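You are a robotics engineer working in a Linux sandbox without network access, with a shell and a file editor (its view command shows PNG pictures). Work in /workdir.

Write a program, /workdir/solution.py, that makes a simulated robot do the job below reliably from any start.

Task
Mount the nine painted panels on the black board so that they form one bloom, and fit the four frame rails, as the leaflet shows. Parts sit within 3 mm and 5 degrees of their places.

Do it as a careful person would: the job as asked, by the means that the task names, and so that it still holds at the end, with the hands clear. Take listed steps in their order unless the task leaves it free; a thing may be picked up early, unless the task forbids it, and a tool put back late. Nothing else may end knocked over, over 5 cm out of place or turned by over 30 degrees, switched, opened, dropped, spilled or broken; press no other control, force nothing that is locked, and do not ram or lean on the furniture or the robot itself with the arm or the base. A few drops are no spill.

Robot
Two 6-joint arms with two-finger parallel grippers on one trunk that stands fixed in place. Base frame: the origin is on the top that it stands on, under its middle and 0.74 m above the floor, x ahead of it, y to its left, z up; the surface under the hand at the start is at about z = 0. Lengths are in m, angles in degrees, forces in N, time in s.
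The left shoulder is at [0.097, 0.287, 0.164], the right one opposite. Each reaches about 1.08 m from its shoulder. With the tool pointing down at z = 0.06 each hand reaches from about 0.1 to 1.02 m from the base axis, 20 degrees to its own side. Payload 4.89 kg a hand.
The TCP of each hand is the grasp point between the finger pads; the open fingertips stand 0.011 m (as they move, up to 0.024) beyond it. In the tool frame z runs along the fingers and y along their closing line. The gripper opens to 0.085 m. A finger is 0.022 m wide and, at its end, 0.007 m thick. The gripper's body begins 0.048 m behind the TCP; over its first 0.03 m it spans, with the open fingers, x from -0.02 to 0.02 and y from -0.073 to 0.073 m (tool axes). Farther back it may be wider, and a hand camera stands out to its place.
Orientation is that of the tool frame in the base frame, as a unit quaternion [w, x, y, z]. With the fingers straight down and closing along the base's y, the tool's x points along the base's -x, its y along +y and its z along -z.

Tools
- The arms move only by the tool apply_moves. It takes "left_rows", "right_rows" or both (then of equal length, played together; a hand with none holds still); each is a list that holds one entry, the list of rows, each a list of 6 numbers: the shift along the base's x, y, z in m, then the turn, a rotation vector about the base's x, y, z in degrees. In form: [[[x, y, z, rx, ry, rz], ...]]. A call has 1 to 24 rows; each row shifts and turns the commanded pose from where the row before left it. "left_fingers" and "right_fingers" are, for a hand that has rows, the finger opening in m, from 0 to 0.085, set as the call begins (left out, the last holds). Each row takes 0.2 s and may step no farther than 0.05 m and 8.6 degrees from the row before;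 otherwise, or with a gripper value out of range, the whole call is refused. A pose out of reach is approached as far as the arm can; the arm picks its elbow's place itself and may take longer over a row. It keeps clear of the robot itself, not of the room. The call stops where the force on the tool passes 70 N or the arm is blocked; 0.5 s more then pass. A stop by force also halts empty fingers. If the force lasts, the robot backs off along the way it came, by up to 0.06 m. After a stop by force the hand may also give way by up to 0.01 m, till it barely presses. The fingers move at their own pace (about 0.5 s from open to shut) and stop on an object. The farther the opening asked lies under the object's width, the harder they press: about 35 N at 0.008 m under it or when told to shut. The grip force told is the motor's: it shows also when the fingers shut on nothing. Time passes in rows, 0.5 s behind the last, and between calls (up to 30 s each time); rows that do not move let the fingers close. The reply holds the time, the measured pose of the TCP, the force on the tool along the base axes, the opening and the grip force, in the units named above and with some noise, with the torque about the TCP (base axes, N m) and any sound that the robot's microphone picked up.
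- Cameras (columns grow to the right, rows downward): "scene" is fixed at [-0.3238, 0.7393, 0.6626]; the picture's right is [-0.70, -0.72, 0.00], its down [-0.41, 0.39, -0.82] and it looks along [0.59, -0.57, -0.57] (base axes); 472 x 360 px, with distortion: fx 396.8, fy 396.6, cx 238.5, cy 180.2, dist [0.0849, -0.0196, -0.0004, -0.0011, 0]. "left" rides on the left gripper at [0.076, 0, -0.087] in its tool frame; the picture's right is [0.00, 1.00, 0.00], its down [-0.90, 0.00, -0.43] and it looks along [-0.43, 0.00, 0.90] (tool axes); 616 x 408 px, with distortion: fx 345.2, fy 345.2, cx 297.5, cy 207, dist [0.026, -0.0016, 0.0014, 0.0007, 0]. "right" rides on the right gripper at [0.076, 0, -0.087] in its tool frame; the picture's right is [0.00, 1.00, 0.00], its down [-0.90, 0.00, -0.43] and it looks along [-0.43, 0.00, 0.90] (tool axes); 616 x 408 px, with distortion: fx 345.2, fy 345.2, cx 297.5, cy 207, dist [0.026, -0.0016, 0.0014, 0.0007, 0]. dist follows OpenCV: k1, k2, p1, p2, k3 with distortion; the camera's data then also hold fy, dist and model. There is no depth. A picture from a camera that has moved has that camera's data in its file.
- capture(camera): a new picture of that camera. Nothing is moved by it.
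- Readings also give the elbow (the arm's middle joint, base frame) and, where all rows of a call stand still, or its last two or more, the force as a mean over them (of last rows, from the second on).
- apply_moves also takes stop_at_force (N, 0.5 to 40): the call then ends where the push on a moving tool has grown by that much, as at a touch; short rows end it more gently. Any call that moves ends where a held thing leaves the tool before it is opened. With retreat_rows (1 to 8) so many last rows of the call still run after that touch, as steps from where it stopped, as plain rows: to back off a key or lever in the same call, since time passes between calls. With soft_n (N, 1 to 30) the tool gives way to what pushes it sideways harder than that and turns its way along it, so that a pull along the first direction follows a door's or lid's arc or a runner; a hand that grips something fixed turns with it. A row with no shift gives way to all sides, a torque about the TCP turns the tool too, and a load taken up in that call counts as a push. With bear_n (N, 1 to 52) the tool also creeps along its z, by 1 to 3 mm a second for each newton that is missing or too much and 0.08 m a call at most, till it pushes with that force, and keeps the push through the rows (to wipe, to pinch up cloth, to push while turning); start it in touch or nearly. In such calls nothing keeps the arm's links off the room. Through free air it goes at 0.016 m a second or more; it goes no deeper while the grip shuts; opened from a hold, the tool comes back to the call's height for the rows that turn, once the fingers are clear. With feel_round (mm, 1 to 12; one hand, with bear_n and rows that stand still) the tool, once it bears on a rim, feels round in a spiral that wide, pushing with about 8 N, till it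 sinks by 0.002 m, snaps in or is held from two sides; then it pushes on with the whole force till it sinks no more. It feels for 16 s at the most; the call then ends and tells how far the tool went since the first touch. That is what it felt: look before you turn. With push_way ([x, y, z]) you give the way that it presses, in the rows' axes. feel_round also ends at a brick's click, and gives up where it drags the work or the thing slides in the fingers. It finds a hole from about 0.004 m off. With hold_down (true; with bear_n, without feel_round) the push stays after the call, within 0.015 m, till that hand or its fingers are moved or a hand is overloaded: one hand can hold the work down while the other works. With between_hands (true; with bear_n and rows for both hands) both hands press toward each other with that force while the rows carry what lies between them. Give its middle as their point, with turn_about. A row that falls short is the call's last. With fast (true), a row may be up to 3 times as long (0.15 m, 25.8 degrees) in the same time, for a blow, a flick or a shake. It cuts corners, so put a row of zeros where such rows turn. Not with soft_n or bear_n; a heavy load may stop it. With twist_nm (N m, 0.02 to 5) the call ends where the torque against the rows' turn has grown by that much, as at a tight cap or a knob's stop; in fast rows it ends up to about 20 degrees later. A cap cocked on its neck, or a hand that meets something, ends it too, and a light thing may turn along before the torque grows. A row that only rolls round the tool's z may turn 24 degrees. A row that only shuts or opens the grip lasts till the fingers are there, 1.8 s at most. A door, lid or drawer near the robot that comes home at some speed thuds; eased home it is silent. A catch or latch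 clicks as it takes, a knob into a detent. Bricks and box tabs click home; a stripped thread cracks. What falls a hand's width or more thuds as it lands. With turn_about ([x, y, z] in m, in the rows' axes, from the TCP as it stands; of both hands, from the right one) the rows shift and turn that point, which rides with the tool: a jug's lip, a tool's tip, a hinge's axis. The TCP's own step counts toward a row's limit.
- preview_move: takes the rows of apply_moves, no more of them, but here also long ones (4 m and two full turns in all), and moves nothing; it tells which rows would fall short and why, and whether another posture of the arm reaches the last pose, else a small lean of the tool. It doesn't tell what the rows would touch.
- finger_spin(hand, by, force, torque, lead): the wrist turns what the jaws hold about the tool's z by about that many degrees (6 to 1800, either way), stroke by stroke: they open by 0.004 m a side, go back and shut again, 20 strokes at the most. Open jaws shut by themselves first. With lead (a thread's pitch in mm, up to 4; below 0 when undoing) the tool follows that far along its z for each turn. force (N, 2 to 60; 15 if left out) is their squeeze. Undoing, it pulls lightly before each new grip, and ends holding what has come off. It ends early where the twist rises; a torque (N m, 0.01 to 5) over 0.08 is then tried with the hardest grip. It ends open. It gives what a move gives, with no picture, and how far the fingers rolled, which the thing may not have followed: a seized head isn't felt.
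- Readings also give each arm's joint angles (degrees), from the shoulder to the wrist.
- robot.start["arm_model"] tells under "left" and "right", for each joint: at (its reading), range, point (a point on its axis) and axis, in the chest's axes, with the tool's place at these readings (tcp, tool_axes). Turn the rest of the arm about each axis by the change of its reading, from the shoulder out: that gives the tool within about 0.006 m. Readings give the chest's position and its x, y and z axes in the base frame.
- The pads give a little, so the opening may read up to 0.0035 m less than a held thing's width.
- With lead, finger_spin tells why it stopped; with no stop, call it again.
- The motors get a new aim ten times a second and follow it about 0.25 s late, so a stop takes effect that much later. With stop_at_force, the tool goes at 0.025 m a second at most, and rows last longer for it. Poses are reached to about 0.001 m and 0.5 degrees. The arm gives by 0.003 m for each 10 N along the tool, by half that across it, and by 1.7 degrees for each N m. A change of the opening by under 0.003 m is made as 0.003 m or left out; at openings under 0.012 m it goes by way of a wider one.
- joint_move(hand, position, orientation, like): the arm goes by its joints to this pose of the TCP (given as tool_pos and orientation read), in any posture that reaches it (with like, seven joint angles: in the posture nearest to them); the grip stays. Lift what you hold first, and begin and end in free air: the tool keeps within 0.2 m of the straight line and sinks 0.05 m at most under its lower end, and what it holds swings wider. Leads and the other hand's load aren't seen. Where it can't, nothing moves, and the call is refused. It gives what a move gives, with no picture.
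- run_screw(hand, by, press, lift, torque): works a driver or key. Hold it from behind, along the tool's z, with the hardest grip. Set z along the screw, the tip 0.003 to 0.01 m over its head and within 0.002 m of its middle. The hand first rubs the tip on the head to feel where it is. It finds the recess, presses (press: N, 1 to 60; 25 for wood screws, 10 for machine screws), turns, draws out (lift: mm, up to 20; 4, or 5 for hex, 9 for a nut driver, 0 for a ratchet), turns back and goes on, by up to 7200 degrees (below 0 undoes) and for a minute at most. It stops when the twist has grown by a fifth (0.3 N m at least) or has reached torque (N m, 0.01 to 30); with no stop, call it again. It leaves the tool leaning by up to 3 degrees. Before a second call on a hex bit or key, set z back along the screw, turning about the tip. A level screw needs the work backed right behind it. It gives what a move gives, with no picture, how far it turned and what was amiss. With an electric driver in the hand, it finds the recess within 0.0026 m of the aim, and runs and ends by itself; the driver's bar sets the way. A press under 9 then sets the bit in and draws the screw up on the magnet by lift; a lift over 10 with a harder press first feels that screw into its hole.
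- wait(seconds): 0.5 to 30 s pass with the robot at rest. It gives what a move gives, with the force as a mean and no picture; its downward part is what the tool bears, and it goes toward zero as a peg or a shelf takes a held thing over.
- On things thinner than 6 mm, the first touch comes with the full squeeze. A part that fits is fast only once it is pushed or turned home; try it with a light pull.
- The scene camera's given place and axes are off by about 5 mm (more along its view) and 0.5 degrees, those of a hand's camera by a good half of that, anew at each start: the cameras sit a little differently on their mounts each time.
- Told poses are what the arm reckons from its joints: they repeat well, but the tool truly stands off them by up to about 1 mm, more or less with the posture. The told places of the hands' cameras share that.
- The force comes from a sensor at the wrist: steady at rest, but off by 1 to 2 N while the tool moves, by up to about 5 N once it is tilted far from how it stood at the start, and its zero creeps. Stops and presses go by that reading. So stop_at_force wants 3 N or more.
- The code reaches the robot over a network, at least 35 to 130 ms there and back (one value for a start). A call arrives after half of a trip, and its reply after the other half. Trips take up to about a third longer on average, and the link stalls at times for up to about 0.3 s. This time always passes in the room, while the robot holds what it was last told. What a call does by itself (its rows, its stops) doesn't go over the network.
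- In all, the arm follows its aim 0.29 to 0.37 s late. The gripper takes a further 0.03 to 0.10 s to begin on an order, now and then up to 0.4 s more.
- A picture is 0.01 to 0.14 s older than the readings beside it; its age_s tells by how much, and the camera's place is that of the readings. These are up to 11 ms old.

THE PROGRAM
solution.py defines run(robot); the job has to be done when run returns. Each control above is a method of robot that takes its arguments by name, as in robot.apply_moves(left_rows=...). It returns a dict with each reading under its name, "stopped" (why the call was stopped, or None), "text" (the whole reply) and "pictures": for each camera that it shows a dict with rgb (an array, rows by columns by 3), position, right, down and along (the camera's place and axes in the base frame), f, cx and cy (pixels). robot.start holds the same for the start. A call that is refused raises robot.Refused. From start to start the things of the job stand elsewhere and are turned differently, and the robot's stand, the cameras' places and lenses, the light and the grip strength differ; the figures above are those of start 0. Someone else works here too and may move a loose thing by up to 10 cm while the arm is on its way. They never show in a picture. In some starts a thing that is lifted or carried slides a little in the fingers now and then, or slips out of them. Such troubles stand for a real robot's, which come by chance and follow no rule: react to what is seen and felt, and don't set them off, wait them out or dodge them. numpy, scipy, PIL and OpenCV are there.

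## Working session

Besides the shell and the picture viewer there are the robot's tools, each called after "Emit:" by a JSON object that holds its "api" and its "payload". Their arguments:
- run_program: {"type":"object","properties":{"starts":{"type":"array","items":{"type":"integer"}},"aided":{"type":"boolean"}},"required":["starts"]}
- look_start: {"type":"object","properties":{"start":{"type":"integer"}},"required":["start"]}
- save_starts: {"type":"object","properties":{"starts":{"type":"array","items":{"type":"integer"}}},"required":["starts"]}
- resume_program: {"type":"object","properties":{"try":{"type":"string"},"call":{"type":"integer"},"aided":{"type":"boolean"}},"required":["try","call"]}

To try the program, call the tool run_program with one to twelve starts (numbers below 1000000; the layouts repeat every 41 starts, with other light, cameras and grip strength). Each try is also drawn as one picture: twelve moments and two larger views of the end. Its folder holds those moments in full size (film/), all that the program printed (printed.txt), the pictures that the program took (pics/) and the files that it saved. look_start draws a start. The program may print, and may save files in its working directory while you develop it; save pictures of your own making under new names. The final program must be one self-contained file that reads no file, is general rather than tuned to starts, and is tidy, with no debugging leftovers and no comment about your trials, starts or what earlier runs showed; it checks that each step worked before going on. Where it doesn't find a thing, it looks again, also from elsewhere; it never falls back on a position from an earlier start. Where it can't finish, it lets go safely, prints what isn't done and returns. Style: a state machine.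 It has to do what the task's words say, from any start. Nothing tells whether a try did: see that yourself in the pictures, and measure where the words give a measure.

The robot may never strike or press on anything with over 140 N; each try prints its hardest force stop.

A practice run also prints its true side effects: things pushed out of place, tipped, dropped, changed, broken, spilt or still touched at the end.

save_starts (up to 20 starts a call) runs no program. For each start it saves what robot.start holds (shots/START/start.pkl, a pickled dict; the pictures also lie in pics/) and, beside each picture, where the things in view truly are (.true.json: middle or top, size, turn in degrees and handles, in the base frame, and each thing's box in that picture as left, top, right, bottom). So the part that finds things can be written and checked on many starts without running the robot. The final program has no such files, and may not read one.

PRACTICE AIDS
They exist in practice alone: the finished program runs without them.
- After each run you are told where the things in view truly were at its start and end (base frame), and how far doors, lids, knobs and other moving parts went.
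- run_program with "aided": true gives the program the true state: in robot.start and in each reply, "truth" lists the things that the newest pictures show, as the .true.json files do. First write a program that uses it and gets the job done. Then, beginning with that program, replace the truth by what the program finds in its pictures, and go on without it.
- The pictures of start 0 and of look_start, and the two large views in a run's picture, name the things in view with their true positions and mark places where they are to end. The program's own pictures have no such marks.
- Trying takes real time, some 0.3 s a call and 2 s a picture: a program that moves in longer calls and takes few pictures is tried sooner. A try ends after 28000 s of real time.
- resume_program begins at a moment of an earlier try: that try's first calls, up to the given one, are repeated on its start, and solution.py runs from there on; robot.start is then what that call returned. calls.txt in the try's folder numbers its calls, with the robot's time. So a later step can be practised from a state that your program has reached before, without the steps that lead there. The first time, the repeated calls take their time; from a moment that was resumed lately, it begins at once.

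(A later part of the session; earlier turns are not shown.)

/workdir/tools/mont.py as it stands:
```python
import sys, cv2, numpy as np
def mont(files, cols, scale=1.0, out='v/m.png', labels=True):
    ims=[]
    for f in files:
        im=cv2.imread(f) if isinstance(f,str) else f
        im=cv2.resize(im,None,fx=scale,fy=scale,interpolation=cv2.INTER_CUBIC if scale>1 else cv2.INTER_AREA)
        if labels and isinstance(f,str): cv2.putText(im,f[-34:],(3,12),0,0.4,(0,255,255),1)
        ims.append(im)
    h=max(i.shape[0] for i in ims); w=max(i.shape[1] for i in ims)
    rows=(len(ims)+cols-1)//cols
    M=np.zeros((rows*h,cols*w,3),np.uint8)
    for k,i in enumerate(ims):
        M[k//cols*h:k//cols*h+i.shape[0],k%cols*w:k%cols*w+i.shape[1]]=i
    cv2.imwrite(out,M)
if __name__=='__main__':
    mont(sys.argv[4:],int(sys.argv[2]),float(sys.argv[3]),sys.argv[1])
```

```bash
cd /workdir; python3 - <<'E'
import json,glob,pickle
import numpy as np, cv2
S=list(range(44))+[82]
tiles=[]
for s in S:
    seen={}
    for c in ['scene','left','right']:
        for t in json.load(open(f'shots/{s}/pics/000_{c}.true.json'))['things']:
            seen[(t['name'],tuple(t.get('centre',t.get('top',[]))))]=t
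    st=pickle.load(open(f'shots/{s}/start.pkl','rb'))
    b=[t for t in seen.values() if t['name']=='back board']
    l=[t for t in seen.values() if t['name']=='framing leaflet']
    P=np.array([t['centre'][:2] for t in seen.values() if t['name']=='painted panel']).reshape(-1,2)
    R=np.array([t['centre'][:2]+[t['yaw']] for t in seen.values() if 'rail' in t['name']]).reshape(-1,3)
    print(s,b[0]['centre'][:2]+[b[0]['yaw']] if b else None, l[0]['centre'][:2]+[l[0]['yaw']] if l else None,len(P),P.min(0) if len(P) else '',P.max(0) if len(P) else '',len(R),R.min(0) if len(R) else '',R.max(0) if len(R) else '', st['left_tool_pos'],st['right_tool_pos'])
    im=np.full((250,480,3),255,np.uint8)
    def px(x,y): return (int((1.0-y)*280),int((0.8-x)*280))
    for t in seen.values():
        if 'size' not in t: continue
        c=t['centre'];a=np.radians(t['yaw']);w,h=t['size'][:2]
        pts=[(c[0]+np.cos(a)*i*w/2-np.sin(a)*j*h/2,c[1]+np.sin(a)*i*w/2+np.cos(a)*j*h/2) for i,j in[(1,1),(1,-1),(-1,-1),(-1,1)]]
        col={'painted panel':(0,0,255),'back board':(0,0,0),'long frame rail':(0,100,200),'short frame rail':(200,100,0)}.get(t['name'],(150,150,150))
        cv2.polylines(im,[np.array([px(*p) for p in pts])],True,col,1)
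    for y in(.42,-.42): cv2.circle(im,px(.06,y),21,(0,150,0),1)
    cv2.circle(im,px(0,0),3,(0,150,0),1)
    cv2.circle(im,px(*st['left_tool_pos'][:2]),3,(255,0,255),-1);cv2.circle(im,px(*st['right_tool_pos'][:2]),3,(255,0,255),-1)
    cv2.putText(im,str(s),(3,20),0,.6,(0,0,0),1); cv2.rectangle(im,(0,0),(479,249),(0,0,0))
    tiles.append(im)
import sys; sys.path.insert(0,'tools')
from mont import mont
mont(tiles[:24],4,1,'v/a.png');mont(tiles[24:],4,1,'v/b.png')
E
```

```text
0 [0.282, 0.08, -90.0] [0.607, 0.139, -94.0] 8 [0.1   0.055] [0.441 0.517] 4 [ 0.212 -0.302 -5.   ] [ 0.375 -0.081  0.   ] [0.6021, 0.4309, 0.3196] [0.559, -0.0454, 0.288]
1 [0.332, 0.43, -90.0] None 9 [0.151 0.439] [0.502 0.815] 4 [  0.266   0.071 -10.   ] [  0.451   0.269 178.   ] [0.4247, 0.439, 0.3261] [0.383, 0.0669, 0.2864]
2 None [0.66, -0.062, -84.0] 9 [ 0.134 -0.179] [0.499 0.342] 4 [ 0.297 -0.44   1.   ] [  0.362  -0.25  177.   ] [0.6352, 0.1443, 0.2514] [0.6343, -0.413, 0.309]
3 [0.332, 0.08, -90.0] [0.653, 0.041, -91.0] 8 [0.069 0.032] [0.489 0.553] 4 [   0.252   -0.291 -175.   ] [ 0.419 -0.074  8.   ] [0.5798, 0.5299, 0.2853] [0.4749, -0.003, 0.2815]
4 [0.332, 0.03, -90.0] [0.617, 0.064, -90.0] 9 [0.153 0.004] [0.529 0.481] 4 [   0.304   -0.342 -170.   ] [ 3.82e-01 -1.46e-01  1.73e+02] [0.538, 0.1601, 0.2842] [0.4884, -0.276, 0.3266]
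5 [0.332, 0.03, -90.0] [0.601, -0.099, -101.0] 8 [0.215 0.208] [0.519 0.511] 4 [ 0.254 -0.292 -4.   ] [ 0.339 -0.153  0.   ] [0.5857, 0.4697, 0.2494] [0.5597, -0.0375, 0.2473]
6 [0.332, 0.03, -90.0] [0.628, 0.006, -88.0] 9 [0.022 0.053] [0.53  0.487] 4 [ 0.312 -0.295  0.   ] [ 0.349 -0.15   5.   ] [0.5933, 0.5178, 0.2779] [0.5559, -0.0768, 0.321]
7 [0.332, 0.03, -90.0] [0.649, 0.013, -88.0] 9 [0.114 0.084] [0.56  0.457] 4 [ 0.322 -0.291  2.   ] [ 3.42e-01 -1.33e-01  1.74e+02] [0.5815, 0.5256, 0.2558] [0.5862, -0.1031, 0.2509]
8 None None 9 [0.131 0.562] [0.585 0.982] 4 [ 2.90e-01  1.37e-01 -1.79e+02] [ 0.414  0.358 14.   ] [0.3508, 0.8934, 0.2824] [0.4739, 0.0207, 0.2852]
9 None [0.654, -0.003, -87.0] 9 [0.149 0.016] [0.579 0.48 ] 4 [  0.288  -0.329 -16.   ] [ 3.62e-01 -1.28e-01  1.77e+02] [0.5363, 0.1642, 0.3296] [0.5029, -0.2486, 0.2684]
10 [0.332, 0.13, -90.0] [0.675, 0.207, -88.0] 9 [0.204 0.153] [0.506 0.575] 4 [ 0.226 -0.247 -6.   ] [ 4.25e-01 -3.90e-02  1.76e+02] [0.1443, 0.7823, 0.2721] [0.5609, -0.0103, 0.3159]
11 [0.332, -0.07, -90.0] [0.675, -0.025, -91.0] 9 [0.119 0.066] [0.502 0.334] 4 [ 0.283 -0.395 -1.   ] [ 0.401 -0.23   5.   ] [0.6248, 0.2274, 0.304] [0.5191, -0.2122, 0.313]
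12 [0.332, -0.07, -90.0] [0.654, -0.07, -95.0] 9 [0.207 0.025] [0.479 0.366] 4 [  0.246  -0.41  -13.   ] [ 0.451 -0.217  4.   ] [0.5188, 0.2127, 0.2636] [0.5742, -0.2231, 0.316]
13 [0.332, 0.13, -90.0] [0.668, 0.09, -91.0] 8 [0.122 0.169] [0.505 0.467] 4 [ 1.57e-01 -2.09e-01 -1.67e+02] [ 0.318 -0.052  1.   ] [0.319, 0.7338, 0.2374] [0.5608, -0.0149, 0.2444]
14 [0.332, 0.03, -90.0] [0.657, 0.067, -90.0] 9 [0.146 0.072] [0.516 0.412] 4 [ 0.254 -0.326 -7.   ] [ 4.66e-01 -1.34e-01  1.70e+02] [0.5228, 0.2031, 0.2743] [0.5105, -0.2331, 0.3177]
15 [0.332, 0.08, -90.0] [0.669, 0.005, -94.0] 8 [0.17  0.267] [0.54  0.534] 3 [ 0.186 -0.235  2.   ] [ 0.379 -0.098  6.   ] [0.4854, 0.4604, 0.2417] [0.5564, -0.0721, 0.2709]
16 [0.282, 0.03, -90.0] [0.608, 0.135, -86.0] 8 [0.076 0.175] [0.454 0.458] 4 [ 0.203 -0.321  0.   ] [ 0.396 -0.138 12.   ] [0.5439, 0.459, 0.2707] [0.5531, -0.0959, 0.333]
17 None None 9 [0.169 0.545] [0.5   0.888] 4 [ 0.327  0.109 -1.   ] [  0.423   0.252 179.   ] [0.2072, 0.9217, 0.3395] [0.4665, 0.0881, 0.3152]
18 [0.332, -0.07, -90.0] [0.664, -0.077, -91.0] 8 [ 0.15  -0.166] [0.478 0.306] 4 [ 0.28  -0.411  0.   ] [  0.372  -0.22  176.   ] [0.6117, 0.2175, 0.3033] [0.5491, -0.2841, 0.2809]
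19 [0.332, -0.07, -90.0] [0.634, -0.15, -91.0] 9 [ 0.071 -0.131] [0.506 0.404] 4 [ 0.245 -0.444 -7.   ] [ 0.305 -0.259  6.   ] [0.561, 0.0183, 0.2458] [0.4608, -0.4973, 0.3228]
20 [0.332, -0.07, -90.0] [0.65, -0.106, -90.0] 9 [ 0.123 -0.033] [0.481 0.404] 4 [ 0.268 -0.384 -1.   ] [  0.355  -0.235 176.   ] [0.5947, 0.3396, 0.2458] [0.605, -0.2088, 0.2377]
21 None [0.654, -0.181, -90.0] 9 [ 0.077 -0.095] [0.506 0.391] 4 [ 0.295 -0.372  2.   ] [ 4.80e-01 -1.03e-01  1.75e+02] [0.6409, 0.3256, 0.2845] [0.6594, -0.264, 0.284]
22 [0.332, 0.03, -90.0] [0.655, -0.016, -95.0] 9 [0.156 0.149] [0.486 0.368] 4 [ 0.326 -0.295 -1.   ] [ 0.39  -0.141  4.   ] [0.5759, 0.3626, 0.241] [0.5951, -0.2114, 0.2636]
23 [0.332, -0.07, -90.0] [0.633, -0.034, -93.0] 9 [ 0.154 -0.049] [0.433 0.376] 4 [ 0.332 -0.385  0.   ] [  0.454  -0.241 180.   ] [0.5866, 0.2472, 0.3154] [0.5313, -0.1805, 0.248]
24 None [0.589, -0.064, -87.0] 9 [ 0.095 -0.021] [0.599 0.304] 4 [   0.304   -0.45  -177.   ] [ 0.339 -0.287 11.   ] [0.5602, 0.0308, 0.3428] [0.4329, -0.4428, 0.3184]
25 [0.332, 0.03, -90.0] [0.634, 0.028, -92.0] 8 [0.16  0.126] [0.562 0.451] 4 [ 0.238 -0.289 -5.   ] [ 3.63e-01 -1.58e-01  1.79e+02] [0.6796, 0.3379, 0.2748] [0.6081, -0.159, 0.2752]
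26 [0.332, 0.03, -90.0] [0.637, -0.064, -83.0] 9 [0.123 0.145] [0.583 0.434] 4 [ 0.236 -0.295 -5.   ] [ 0.36  -0.132  0.   ] [0.5968, 0.3235, 0.2624] [0.5389, -0.156, 0.2528]
27 [0.332, -0.02, -90.0] [0.68, -0.012, -90.0] 8 [ 0.254 -0.057] [0.614 0.348] 4 [ 0.267 -0.342  1.   ] [ 0.382 -0.199  4.   ] [0.5323, 0.1777, 0.3446] [0.6106, -0.2821, 0.3286]
28 [0.332, -0.07, -90.0] [0.662, -0.046, -93.0] 9 [0.204 0.056] [0.588 0.379] 4 [   0.308   -0.432 -176.   ] [  0.357  -0.246 179.   ] [0.565, 0.2359, 0.2391] [0.6524, -0.2994, 0.3038]
29 [0.282, 0.13, -90.0] [0.591, 0.195, -94.0] 8 [0.187 0.304] [0.46  0.587] 4 [  0.129  -0.188 -81.   ] [0.322 0.058 9.   ] [0.3068, 0.7789, 0.2904] [0.4724, 0.047, 0.2992]
30 None [0.65, -0.108, -93.0] 9 [ 0.083 -0.064] [0.56  0.367] 4 [  0.267  -0.431 -11.   ] [  0.483  -0.239 178.   ] [0.5422, 0.1437, 0.3288] [0.5194, -0.4474, 0.2383]
31 [0.332, -0.07, -90.0] [0.657, -0.079, -86.0] 9 [ 0.054 -0.063] [0.512 0.394] 4 [ 0.321 -0.389 -2.   ] [ 0.411 -0.227  4.   ] [0.4742, 0.0127, 0.3013] [0.5975, -0.5398, 0.2792]
32 [0.282, -0.02, -90.0] [0.576, -0.074, -76.0] 9 [0.013 0.091] [0.534 0.427] 4 [ 8.70e-02 -3.99e-01 -1.74e+02] [ 0.297 -0.072  4.   ] [0.5097, 0.2345, 0.2868] [0.5259, -0.194, 0.3168]
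33 None None 9 [0.064 0.628] [0.538 0.925] 3 [   0.267    0.22  -164.   ] [0.346 0.366 2.   ] [0.2077, 0.9191, 0.2613] [0.4713, 0.056, 0.2514]
34 [0.332, -0.02, -90.0] [0.665, -0.094, -87.0] 9 [0.066 0.12 ] [0.48  0.406] 4 [ 0.142 -0.335 -5.   ] [ 0.349 -0.197  3.   ] [0.5882, 0.4454, 0.2595] [0.5468, -0.1245, 0.338]
35 [0.332, -0.02, -90.0] [0.66, -0.151, -96.0] 9 [0.108 0.003] [0.599 0.453] 4 [   0.316   -0.338 -170.   ] [ 0.396 -0.192  2.   ] [0.5778, 0.3174, 0.2912] [0.539, -0.156, 0.2525]
36 [0.332, 0.03, -90.0] [0.647, -0.032, -92.0] 9 [ 0.103 -0.016] [0.499 0.477] 4 [ 0.324 -0.289 -5.   ] [ 0.358 -0.146  2.   ] [0.5274, 0.2747, 0.3434] [0.6064, -0.1499, 0.2713]
37 [0.282, -0.07, -90.0] [0.593, -0.141, -89.0] 9 [ 0.018 -0.097] [0.507 0.302] 4 [ 0.262 -0.384 -4.   ] [ 0.322 -0.227  1.   ] [0.5613, -0.0042, 0.2378] [0.5225, -0.466, 0.3312]
38 [0.332, 0.03, -90.0] [0.645, 0.027, -91.0] 8 [0.21  0.178] [0.497 0.478] 4 [ 0.3   -0.306 -4.   ] [ 4.90e-01 -1.33e-01  1.78e+02] [0.5108, 0.2334, 0.3421] [0.5969, -0.1688, 0.2833]
39 [0.282, -0.02, -90.0] [0.607, -0.091, -86.0] 8 [ 0.074 -0.004] [0.517 0.337] 4 [ 0.262 -0.352 -6.   ] [ 3.52e-01 -1.76e-01  1.77e+02] [0.6457, 0.2298, 0.278] [0.5223, -0.2064, 0.318]
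40 [0.332, -0.07, -90.0] [0.682, -0.005, -90.0] 8 [ 0.113 -0.044] [0.475 0.358] 4 [   0.301   -0.447 -173.   ] [ 0.452 -0.239 10.   ] [0.5236, 0.201, 0.2785] [0.6444, -0.416, 0.3149]
41 [0.282, 0.08, -90.0] [0.607, 0.139, -94.0] 9 [0.1   0.055] [0.441 0.517] 4 [ 0.212 -0.302 -5.   ] [ 0.375 -0.081  0.   ] [0.5614, 0.4178, 0.2551] [0.5523, -0.0996, 0.2603]
42 None None 9 [0.151 0.439] [0.502 0.815] 4 [  0.266   0.071 -10.   ] [  0.451   0.269 178.   ] [0.2071, 0.9217, 0.2651] [0.4742, 0.012, 0.2366]
43 [0.332, -0.07, -90.0] [0.66, -0.062, -84.0] 9 [ 0.135 -0.179] [0.499 0.342] 3 [ 0.296 -0.355  1.   ] [  0.362  -0.25  177.   ] [0.5466, 0.127, 0.2485] [0.6646, -0.3698, 0.3106]
82 [0.282, 0.08, -90.0] [0.607, 0.139, -94.0] 7 [0.179 0.055] [0.441 0.517] 4 [ 0.212 -0.302 -5.   ] [ 0.375 -0.081  0.   ] [0.5674, 0.4593, 0.2692] [0.5488, -0.1176, 0.2625]
```

View /workdir/v/a.png

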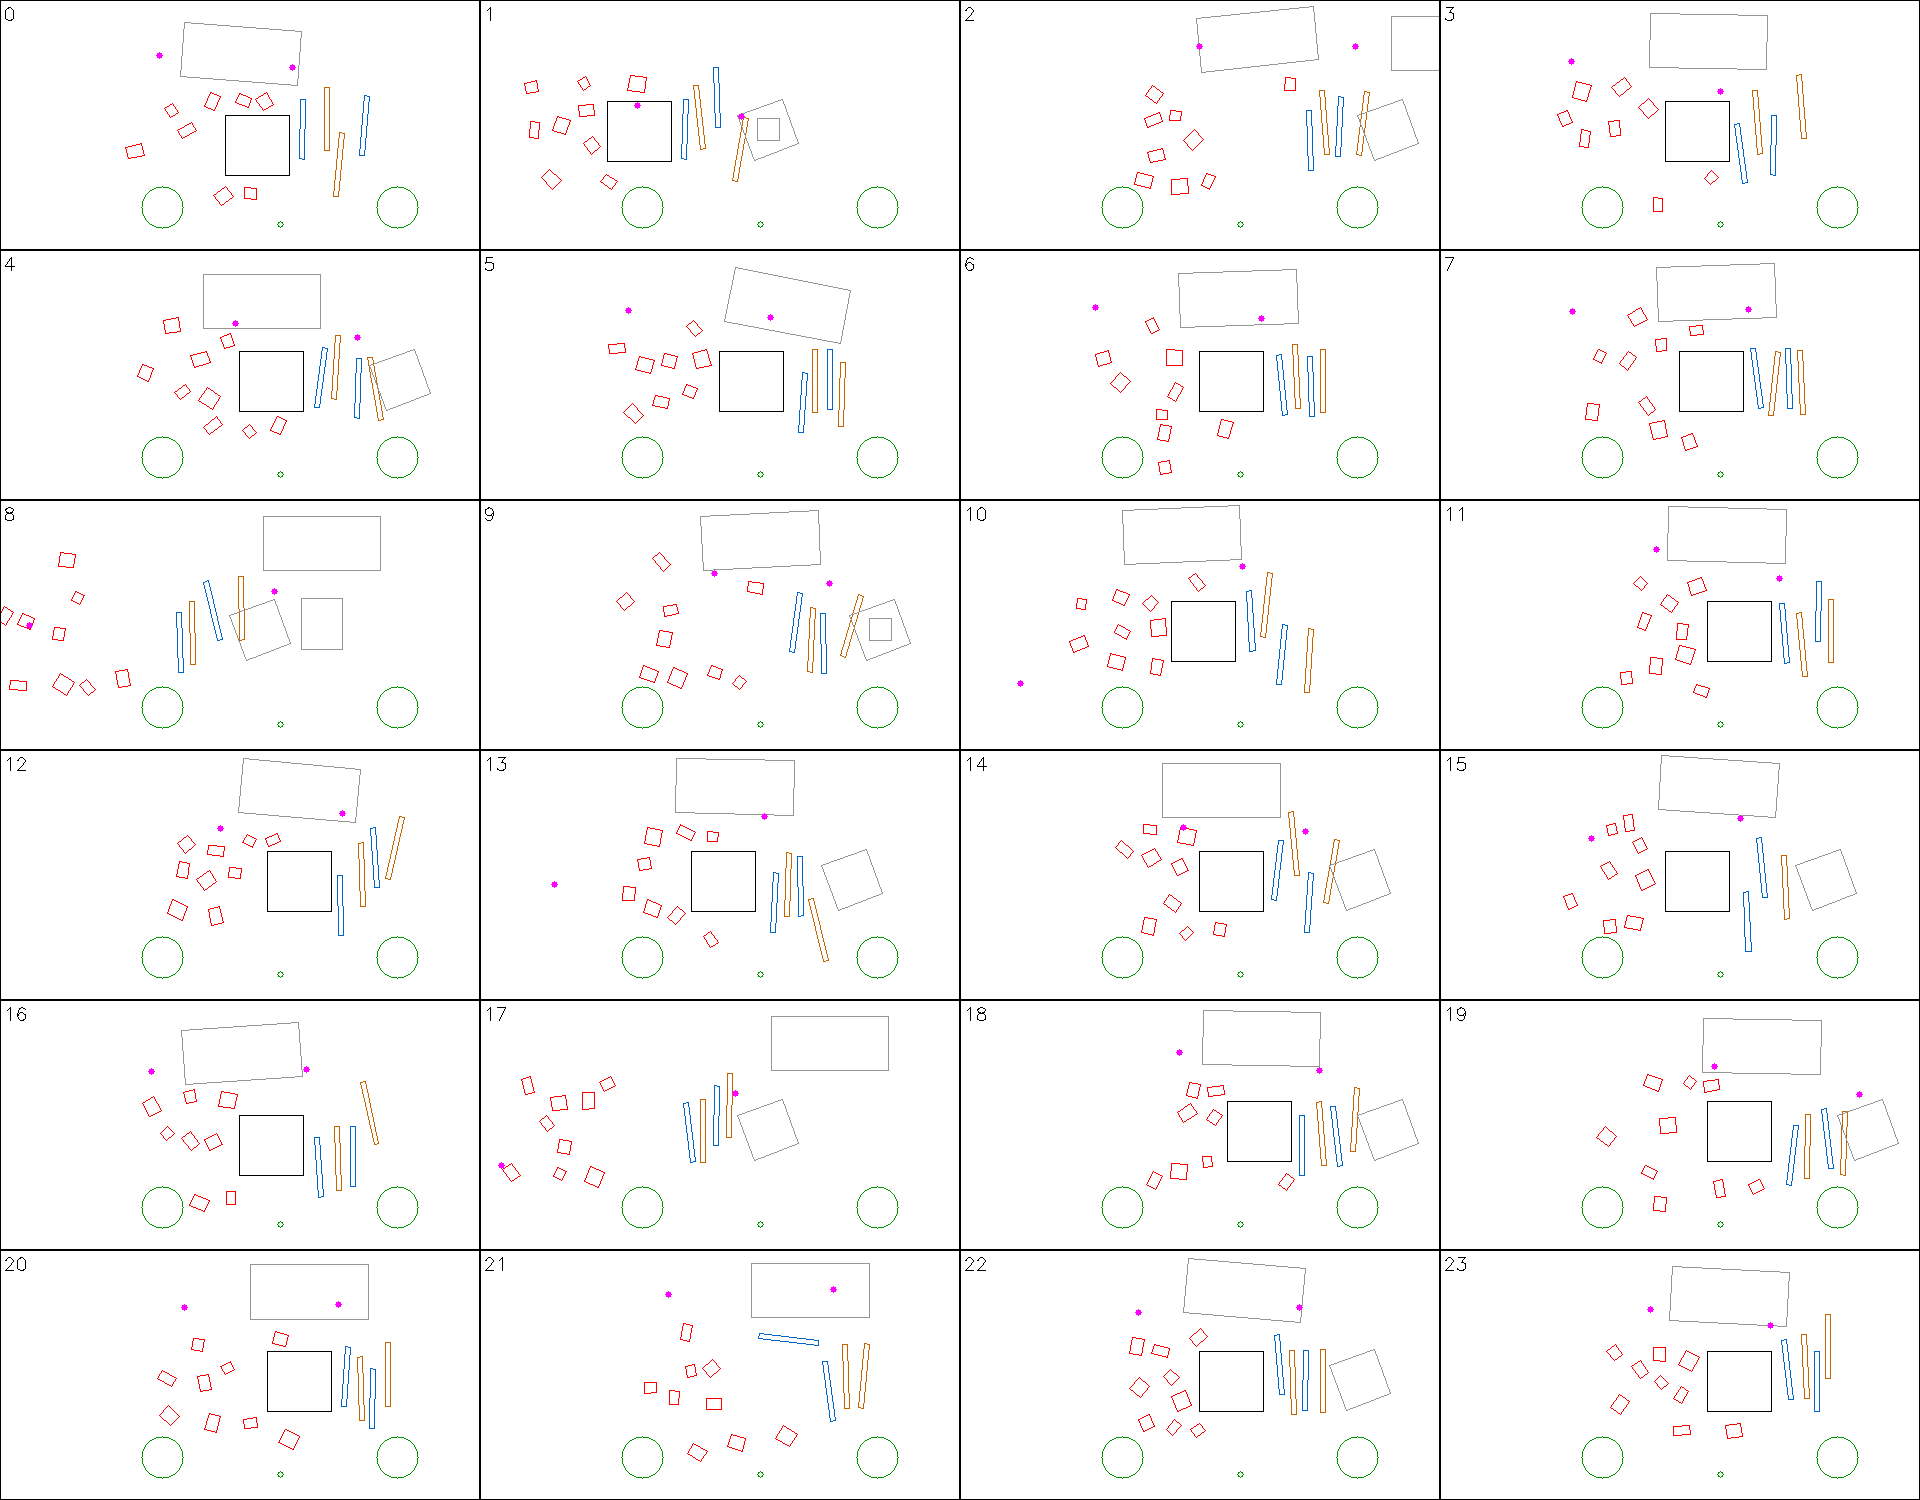

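View /workdir/v/b.png

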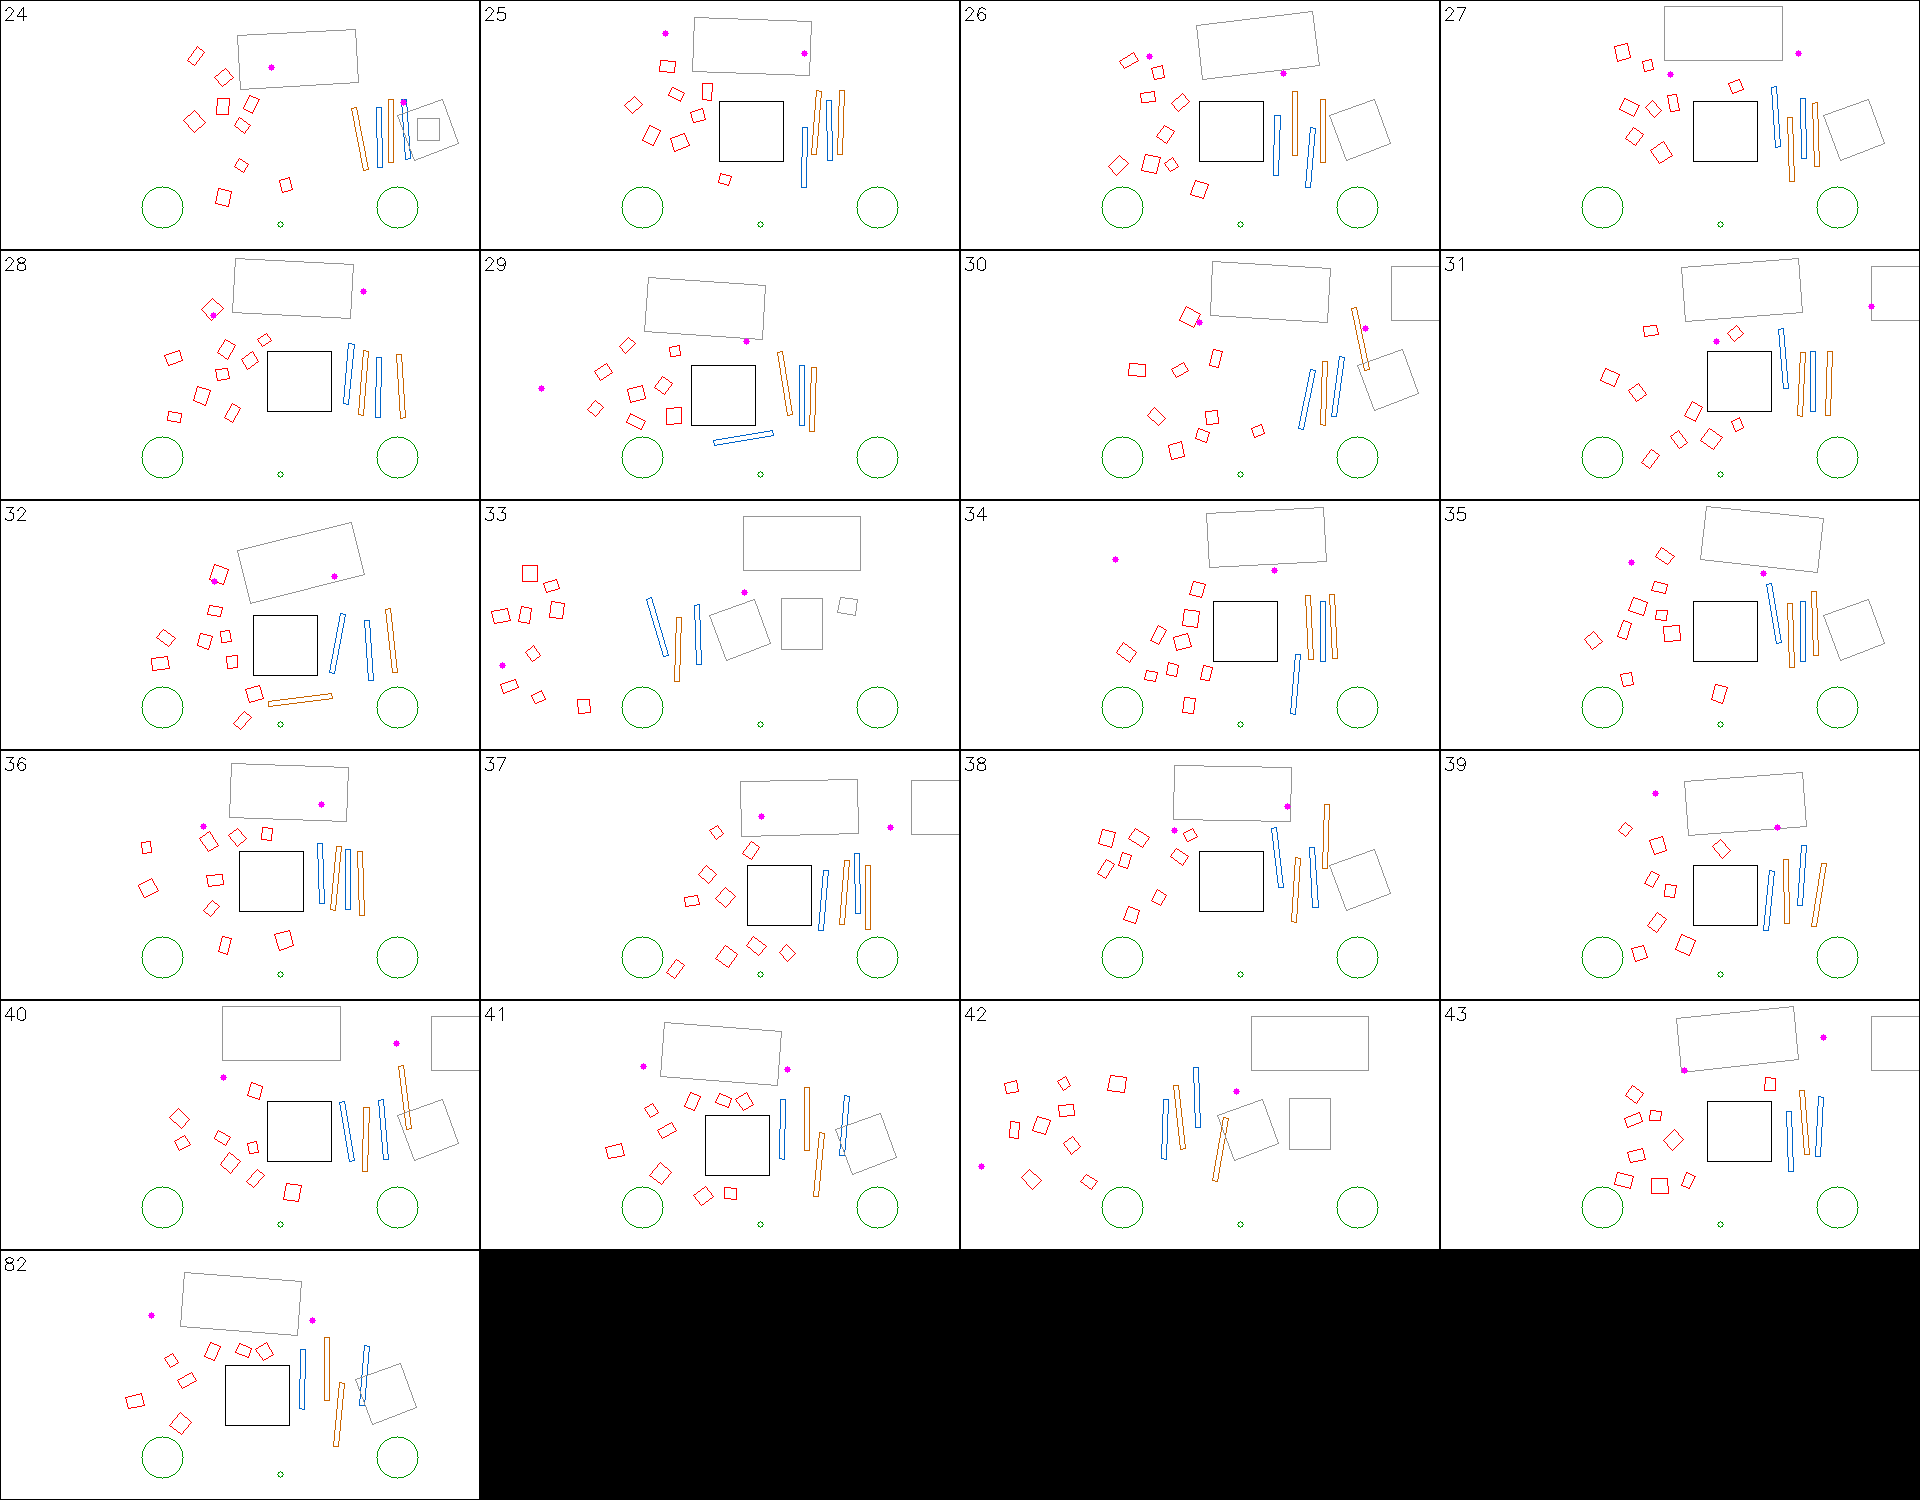

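```bash
cd /workdir; cat > tools/base.py <<'E'
import numpy as np, pickle, time
from scipy.spatial.transform import Rotation as Rot
DOWN=Rot.from_quat([0,1,0,0])
def rot_of(q): return Rot.from_quat([q[1],q[2],q[3],q[0]])
class B:
    def __init__(s,robot):
        s.r=robot; s.last=robot.start; s.log=[]
        s.cmd={h:(np.array(s.last[h+'_tool_pos'],float),rot_of(s.last[h+'_orientation'])) for h in('left','right')}
    def go(s,h,p,R=None,fingers=None,step=0.05,**kw):
        p0,R0=s.cmd[h]
        if R is None: R=R0
        p=np.array(p,float); d=p-p0; rv=(R*R0.inv()).as_rotvec(degrees=True)
        n=int(max(1,np.ceil(np.linalg.norm(d)/step/0.98),np.ceil(np.linalg.norm(rv)/8.4)))
        rows=[list(map(float,np.r_[d/n,rv/n]))]*n
        for i in range(0,n,24):
            a={h+'_rows':[rows[i:i+24]]}
            if fingers is not None: a[h+'_fingers']=fingers
            s.last=s.r.apply_moves(**a,**kw)
            if s.last['stopped']: break
        s.cmd[h]=(p,R)
        if s.last['stopped']:
            print('STOP',s.last['stopped']); s.cmd[h]=(np.array(s.last[h+'_tool_pos'],float),rot_of(s.last[h+'_orientation']))
        return s.last
    def snap(s,h,name=''):
        r=s.r.capture(camera=h); pic=dict(r['pictures'][h]); pic['rgb']=np.array(pic['rgb'])
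        s.log.append(dict(name=name,cam=h,pic=pic,truth=r.get('truth'),reply={k:v for k,v in r.items() if k not in('pictures','truth')}))
        return r
    def look(s,h,target,dist,pitch=0,yaw=0,name=''):
        """camera axis pitched 'pitch' from vertical, aimed at target"""
        R=Rot.from_euler('z',yaw,degrees=True)*Rot.from_euler('y',-(pitch-25.5),degrees=True)*DOWN
        along=R.apply([-0.431,0,0.902]); c=np.array(target)-dist*along
        s.go(h,c-R.apply([0.076,0,-0.087]),R); return s.snap(h,name)
    def save(s): pickle.dump(s.log,open('log.pkl','wb'))
E
cat tools/base.py > solution.py; cat >> solution.py <<'E'
def run(robot):
    b=B(robot)
    print([m for m in dir(robot) if not m.startswith('_')])
    r=b.go('right',[0.35,-0.4,0.3],DOWN); print(r['text']); print(r.keys(), r['pictures'].keys())
    b.go('left',[0.35,0.16,0.32],DOWN)
    b.look('left',[0.6,0.064,0.14],0.33,55,0,'leaf')
    for y in(0.2,0.064,-0.07):
        b.look('left',[0.62,y,0.185],0.18,55,0,'leaf')
    for y in(-0.07,0.064,0.2):
        b.look('left',[0.56,y,0.075],0.18,50,0,'leaf')
    b.look('left',[0.332,0.03,0.02],0.32,10,0,'board')
    b.look('left',[0.332,0.03,0.02],0.22,25,0,'board')
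    b.look('left',[0.332,0.3,0.02],0.35,10,0,'panels')
    b.look('left',[0.332,0.3,0.02],0.2,25,0,'panels')
    b.go('left',[0.4,0.4,0.3],DOWN)
    b.look('right',[0.332,-0.23,0.02],0.32,10,0,'rails')
    b.look('right',[0.332,-0.2,0.02],0.22,45,90,'rails')
    r=b.look('right',[0.25,-0.05,0.02],0.17,45,30,'rails')
    print(r['text']); print(r['truth'])
    b.go('right',[0.35,-0.3,0.3],DOWN)
    b.save()
E
```

```text
(no output)
```

Emit:
{"api": "run_program", "payload": {"starts": [4], "aided": true}}

```text
start 4: the program ran to its end; ended at 32 s after 32 calls; force stops 0; side effects: none; picture: runs/005_start4/film.png
truly, at the start (base frame, m): painted panel middle [0.474, 0.188, 0.009], turned -70.0 degrees; painted panel middle [0.41, 0.284, 0.009], turned -73.0 degrees; painted panel middle [0.362, 0.481, 0.009], turned 157.0 degrees; painted panel middle [0.174, 0.004, 0.009], turned 66.0 degrees; painted panel middle [0.269, 0.251, 0.009], turned -123.0 degrees; painted panel middle [0.529, 0.386, 0.009], turned 10.0 degrees; painted panel middle [0.153, 0.11, 0.009], turned -139.0 degrees; painted panel middle [0.173, 0.24, 0.009], turned 129.0 degrees; painted panel middle [0.293, 0.347, 0.009], turned -52.0 degrees; short frame rail middle [0.344, -0.146, 0.011], turned 173.0 degrees; long frame rail middle [0.382, -0.2, 0.011], turned -3.0 degrees; short frame rail middle [0.307, -0.278, 0.011], turned -2.0 degrees; long frame rail middle [0.304, -0.342, 0.011], turned -170.0 degrees; framing leaflet middle [0.617, 0.064, 0.133], turned -90.0 degrees; poured clock face middle [0.337, -0.43, 0.034], turned -70.0 degrees; back board middle [0.332, 0.03, 0.016], turned -90.0 degrees
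truly, at the end (base frame, m): painted panel middle [0.474, 0.188, 0.009], turned -70.0 degrees; painted panel middle [0.41, 0.284, 0.009], turned -73.0 degrees; painted panel middle [0.362, 0.481, 0.009], turned 157.0 degrees; painted panel middle [0.174, 0.004, 0.009], turned 66.0 degrees; painted panel middle [0.269, 0.251, 0.009], turned -123.0 degrees; painted panel middle [0.529, 0.386, 0.009], turned 10.0 degrees; painted panel middle [0.173, 0.24, 0.009], turned 129.0 degrees; painted panel middle [0.293, 0.347, 0.009], turned -52.0 degrees; short frame rail middle [0.344, -0.146, 0.011], turned 173.0 degrees; long frame rail middle [0.382, -0.2, 0.011], turned -3.0 degrees; short frame rail middle [0.307, -0.278, 0.011], turned -2.0 degrees; long frame rail middle [0.304, -0.342, 0.011], turned -170.0 degrees; poured clock face middle [0.337, -0.43, 0.034], turned -70.0 degrees; drying puck middle [0.337, -0.43, 0.015], turned -90.0 degrees; back board middle [0.332, 0.03, 0.016], turned -90.0 degrees
h', 'right_grasp_force', 'right_joint angles', 'right_elbow', "right joints allow a turn about the tool's z of", 'chest position', 'chest axes', 'truth', 'pictures']) dict_keys([])
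taken
[{'name': 'painted panel', 'centre': [0.474, 0.188, 0.009], 'size': [0.038, 0.043, 0.018], 'yaw': -70.0, 'tilt': 0, 'foot_top_z': [0.0, 0.018]}, {'name': 'painted panel', 'centre': [0.41, 0.284, 0.009], 'size': [0.058, 0.043, 0.018], 'yaw': -73.0, 'tilt': 0, 'foot_top_z': [0.0, 0.018]}, {'name': 'painted panel', 'centre': [0.362, 0.481, 0.009], 'size': [0.048, 0.043, 0.018], 'yaw': 157.0, 'tilt': 0, 'foot_top_z': [0.0, 0.018]}, {'name': 'painted panel', 'centre': [0.174, 0.004, 0.009], 'size': [0.038, 0.054, 0.018], 'yaw': 66.0, 'tilt': 0, 'foot_top_z': [0.0, 0.018]}, {'name': 'painted panel', 'centre': [0.269, 0.251, 0.009], 'size': [0.058, 0.054, 0.018], 'yaw': -123.0, 'tilt': 0, 'foot_top_z': [0.0, 0.018]}, {'name': 'painted panel', 'centre': [0.529, 0.386, 0.009], 'size': [0.048, 0.054, 0.018], 'yaw': 10.0, 'tilt': 0, 'foot_top_z': [0.0, 0.018]}, {'name': 'painted panel', 'centre': [0.153, 0.11, 0.009], 'size': [0.038, 0.033, 0.018], 'yaw': -139.0, 'tilt': 0, 'foot_top_z': [0.0, 0.018]}, {'name': 'painted panel', 'centre': [0.173, 0.24, 0.009], 'size': [0.058, 0.033, 0.018], 'yaw': 129.0, 'tilt': 0, 'foot_top_z': [0.0, 0.018]}, {'name': 'painted panel', 'centre': [0.293, 0.347, 0.009], 'size': [0.048, 0.033, 0.018], 'yaw': -52.0, 'tilt': 0, 'foot_top_z': [0.0, 0.018]}, {'name': 'short frame rail', 'centre': [0.344, -0.146, 0.011], 'size': [0.214, 0.018, 0.022], 'yaw': 173.0, 'tilt': 0, 'foot_top_z': [0.0, 0.022]}, {'name': 'long frame rail', 'centre': [0.382, -0.2, 0.011], 'size': [0.228, 0.018, 0.022], 'yaw': -3.0, 'tilt': 0, 'foot_top_z': [0.0, 0.022]}, {'name': 'short frame rail', 'centre': [0.307, -0.278, 0.011], 'size': [0.214, 0.018, 0.022], 'yaw': -2.0, 'tilt': 0, 'foot_top_z': [0.0, 0.022]}, {'name': 'long frame rail', 'centre': [0.304, -0.342, 0.011],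 'size': [0.228, 0.018, 0.022], 'yaw': -170.0, 'tilt': 0, 'foot_top_z': [0.0, 0.022]}, {'name': 'back board', 'centre': [0.332, 0.03, 0.016], 'size': [0.228, 0.214, 0.031], 'yaw': -90.0, 'tilt': 0, 'foot_top_z': [0.0, 0.031]}, {'name': 'poured clock face', 'centre': [0.337, -0.43, 0.034], 'size': [0.17, 0.17, 0.008], 'yaw': -70.0, 'tilt': 0, 'foot_top_z': [0.03, 0.038]}, {'name': 'framing leaflet', 'centre': [0.617, 0.064, 0.133], 'size': [0.42, 0.193, 0.265], 'yaw': -90.0, 'tilt': 0, 'foot_top_z': [0.0, 0.265]}]
```

```bash
cd /workdir; ls runs/005_start4 runs/005_start4/pics | head -60; head -c 1800 runs/005_start4/printed.txt; head -5 runs/005_start4/calls.txt
cat > tools/lg.py <<'E'
import pickle,sys,glob,cv2,numpy as np
sys.path.insert(0,'/workdir/tools')
from mont import mont
def load(run):
    f=glob.glob(f'/workdir/runs/{run}*/**/log.pkl',recursive=True)[0]
    return pickle.load(open(f,'rb'))
def bgr(e): return cv2.cvtColor(np.ascontiguousarray(e['pic']['rgb']),cv2.COLOR_RGB2BGR)
E
python3 - <<'E'
import sys; sys.path.insert(0,'tools')
from lg import *
L=load('005')
mont([cv2.rotate(bgr(L[0]),cv2.ROTATE_180)],1,2,'v/a.png')
mont([cv2.rotate(bgr(L[i]),cv2.ROTATE_180) for i in(1,2,3,6,5,4)],3,1.05,'v/b.png')
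E
```

```text
runs/005_start4:
calls.txt
film
film.png
log.pkl
pics
printed.txt
solution.py

runs/005_start4/pics:
000_left.json
000_left.png
000_right.json
000_right.png
000_scene.json
000_scene.png
004_left.json
004_left.png
007_left.json
007_left.png
009_left.json
009_left.png
011_left.json
011_left.png
013_left.json
013_left.png
016_left.json
016_left.png
018_left.json
018_left.png
020_left.json
020_left.png
022_left.json
022_left.png
025_left.json
025_left.png
027_left.json
027_left.png
030_right.json
030_right.png
033_right.json
033_right.png
035_right.json
035_right.png
['Refused', 'start']
time: 1.5
left_tool_pos: [0.538, 0.16, 0.2842]
left_orientation: [0.0, 0.0, 1.0, 0.0]
left_contact_force: [-0.3, -0.2, 0.1]
left_ft_torque: [0.02, -0.03, 0.0]
left_width: 0.0851
left_grasp_force: 0.1
left_joint angles: [14.3, 5.4, 0.0, 93.6, 99.0, 90.0, 14.3]
left_elbow: [0.097, 0.403, 0.5871]
right_tool_pos: [0.3496, -0.3995, 0.2996]
right_orientation: [0.002, 0.001, 1.0, 0.002]
right_contact_force: [0.1, 0.0, 0.0]
right_ft_torque: [0.01, 0.03, -0.01]
right_width: 0.0851
right_grasp_force: 0.1
right_joint angles: [-23.8, -33.5, 0.0, 120.1, 86.7, 89.7, -23.7]
right_elbow: [-0.1521, -0.3187, 0.518]
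right joints allow a turn about the tool's z of: [190.0, -150.0]
chest position: [0.0001, -0.0001, 0.1641]
chest axes: [[1.0, -0.0001, 0.0], [0.0001, 1.0, 0.0], [0.0, 0.0, 1.0]]
dict_keys(['stopped', 'text', 'time', 'left_tool_pos', 'left_orientation', 'left_contact_force', 'left_ft_torque', 'left_width', 'left_grasp_force', 'left_joint angles', 'left_elbow', 'right_tool_pos', 'right_orientation', 'right_contact_force', 'right_ft_torque', 'right_width', 'right_grasp_force', 'right_joint angles', 'right_elbow', "right joints allow a turn about the tool's z of", 'chest position', 'chest axes', 'truth', 'pictures']) dict_keys([])
taken
[{'name': 'painted panel', 'centre': [0.474, 0.188, 0.009], 'size': [0.038, 0.043, 0.018], 'yaw': -70.0, 'tilt': 0, 'foot_top_z': [0.0, 0.018]}, {'name': 'painted panel', 'centre': [0.41, 0.284, 0.009], 'size': [0.058, 0.043, 0.018], 'yaw': -73.0, 'tilt': 0, 'foot_top_z': [0.0, 0.018]}, {'name': 'painted panel', 'centre': [0.362, 0.481, 0.009], 'size': [0.048, 0.043, 0.018], 'yaw': 157.0, 'tilt': 0, 'foot_top_z': [0.0, 0.018]}, {'name': 'painted panel', 'centre': [0.174, 0.004, 0.009], 'size': [0.038, 0.054, 0.018], 'yaw': 66.01 1.5 s apply_moves
2 3.0 s apply_moves
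3 4.6 s apply_moves
4 4.6 s capture
5 6.4 s apply_moves
```

View /workdir/v/a.png

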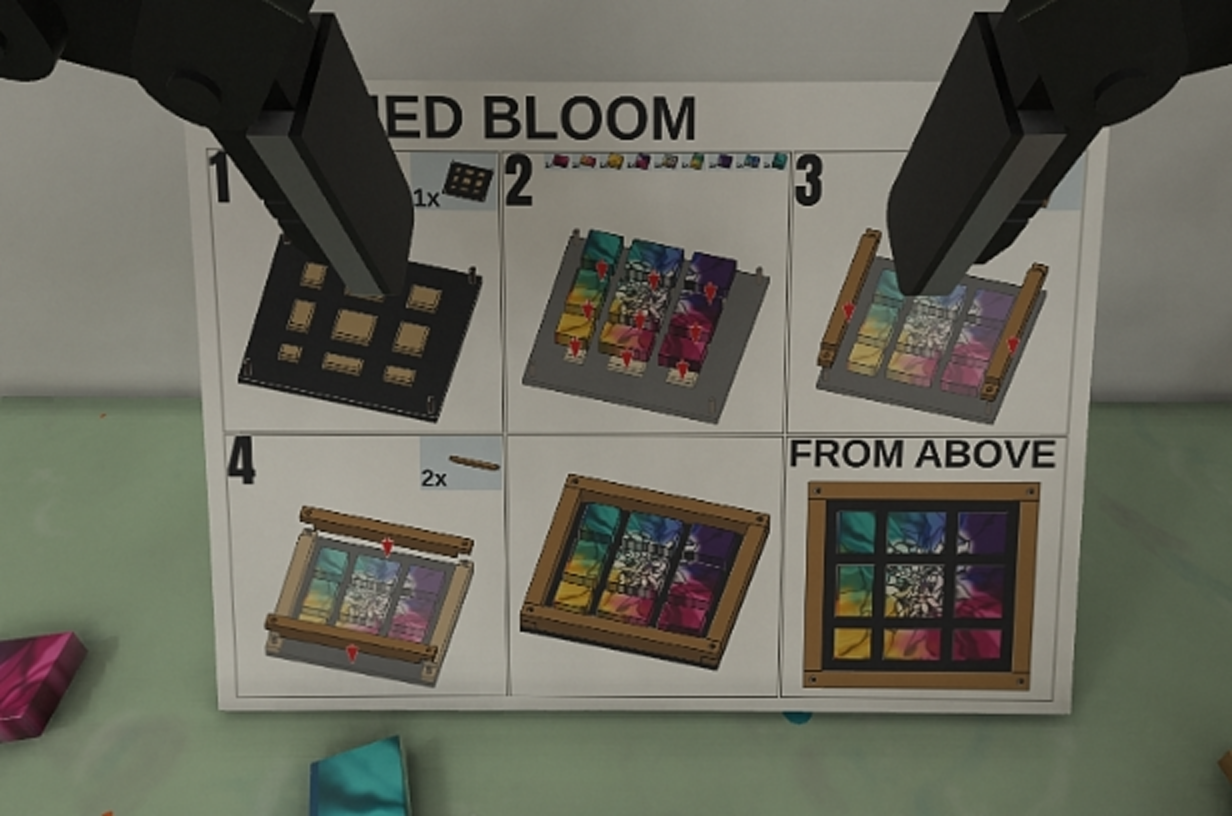

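View /workdir/v/b.png

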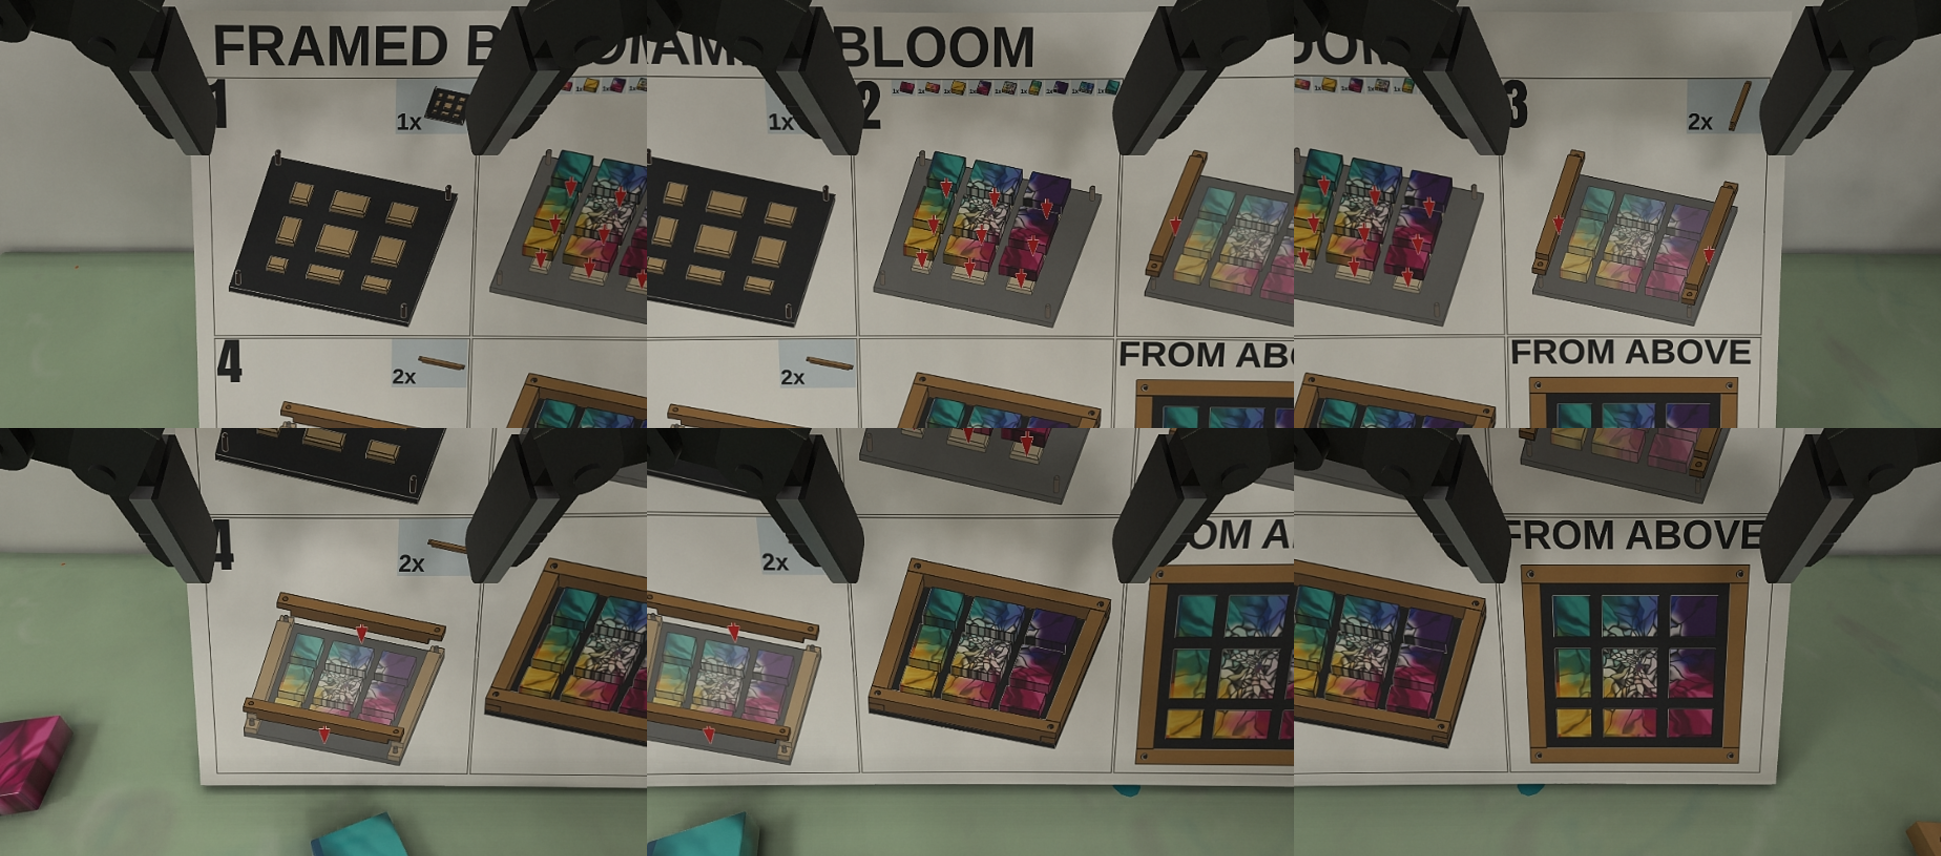

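```bash
cd /workdir; python3 - <<'E'
import sys; sys.path.insert(0,'tools')
from lg import *
L=load('005')
mont([cv2.rotate(bgr(L[i]),cv2.ROTATE_180) for i in(7,8,9,10)],2,1.6,'v/a.png')
mont([cv2.rotate(bgr(L[i]),cv2.ROTATE_180) for i in(11,12,13)],2,1.6,'v/b.png')
E
```

```text
(no output)
```

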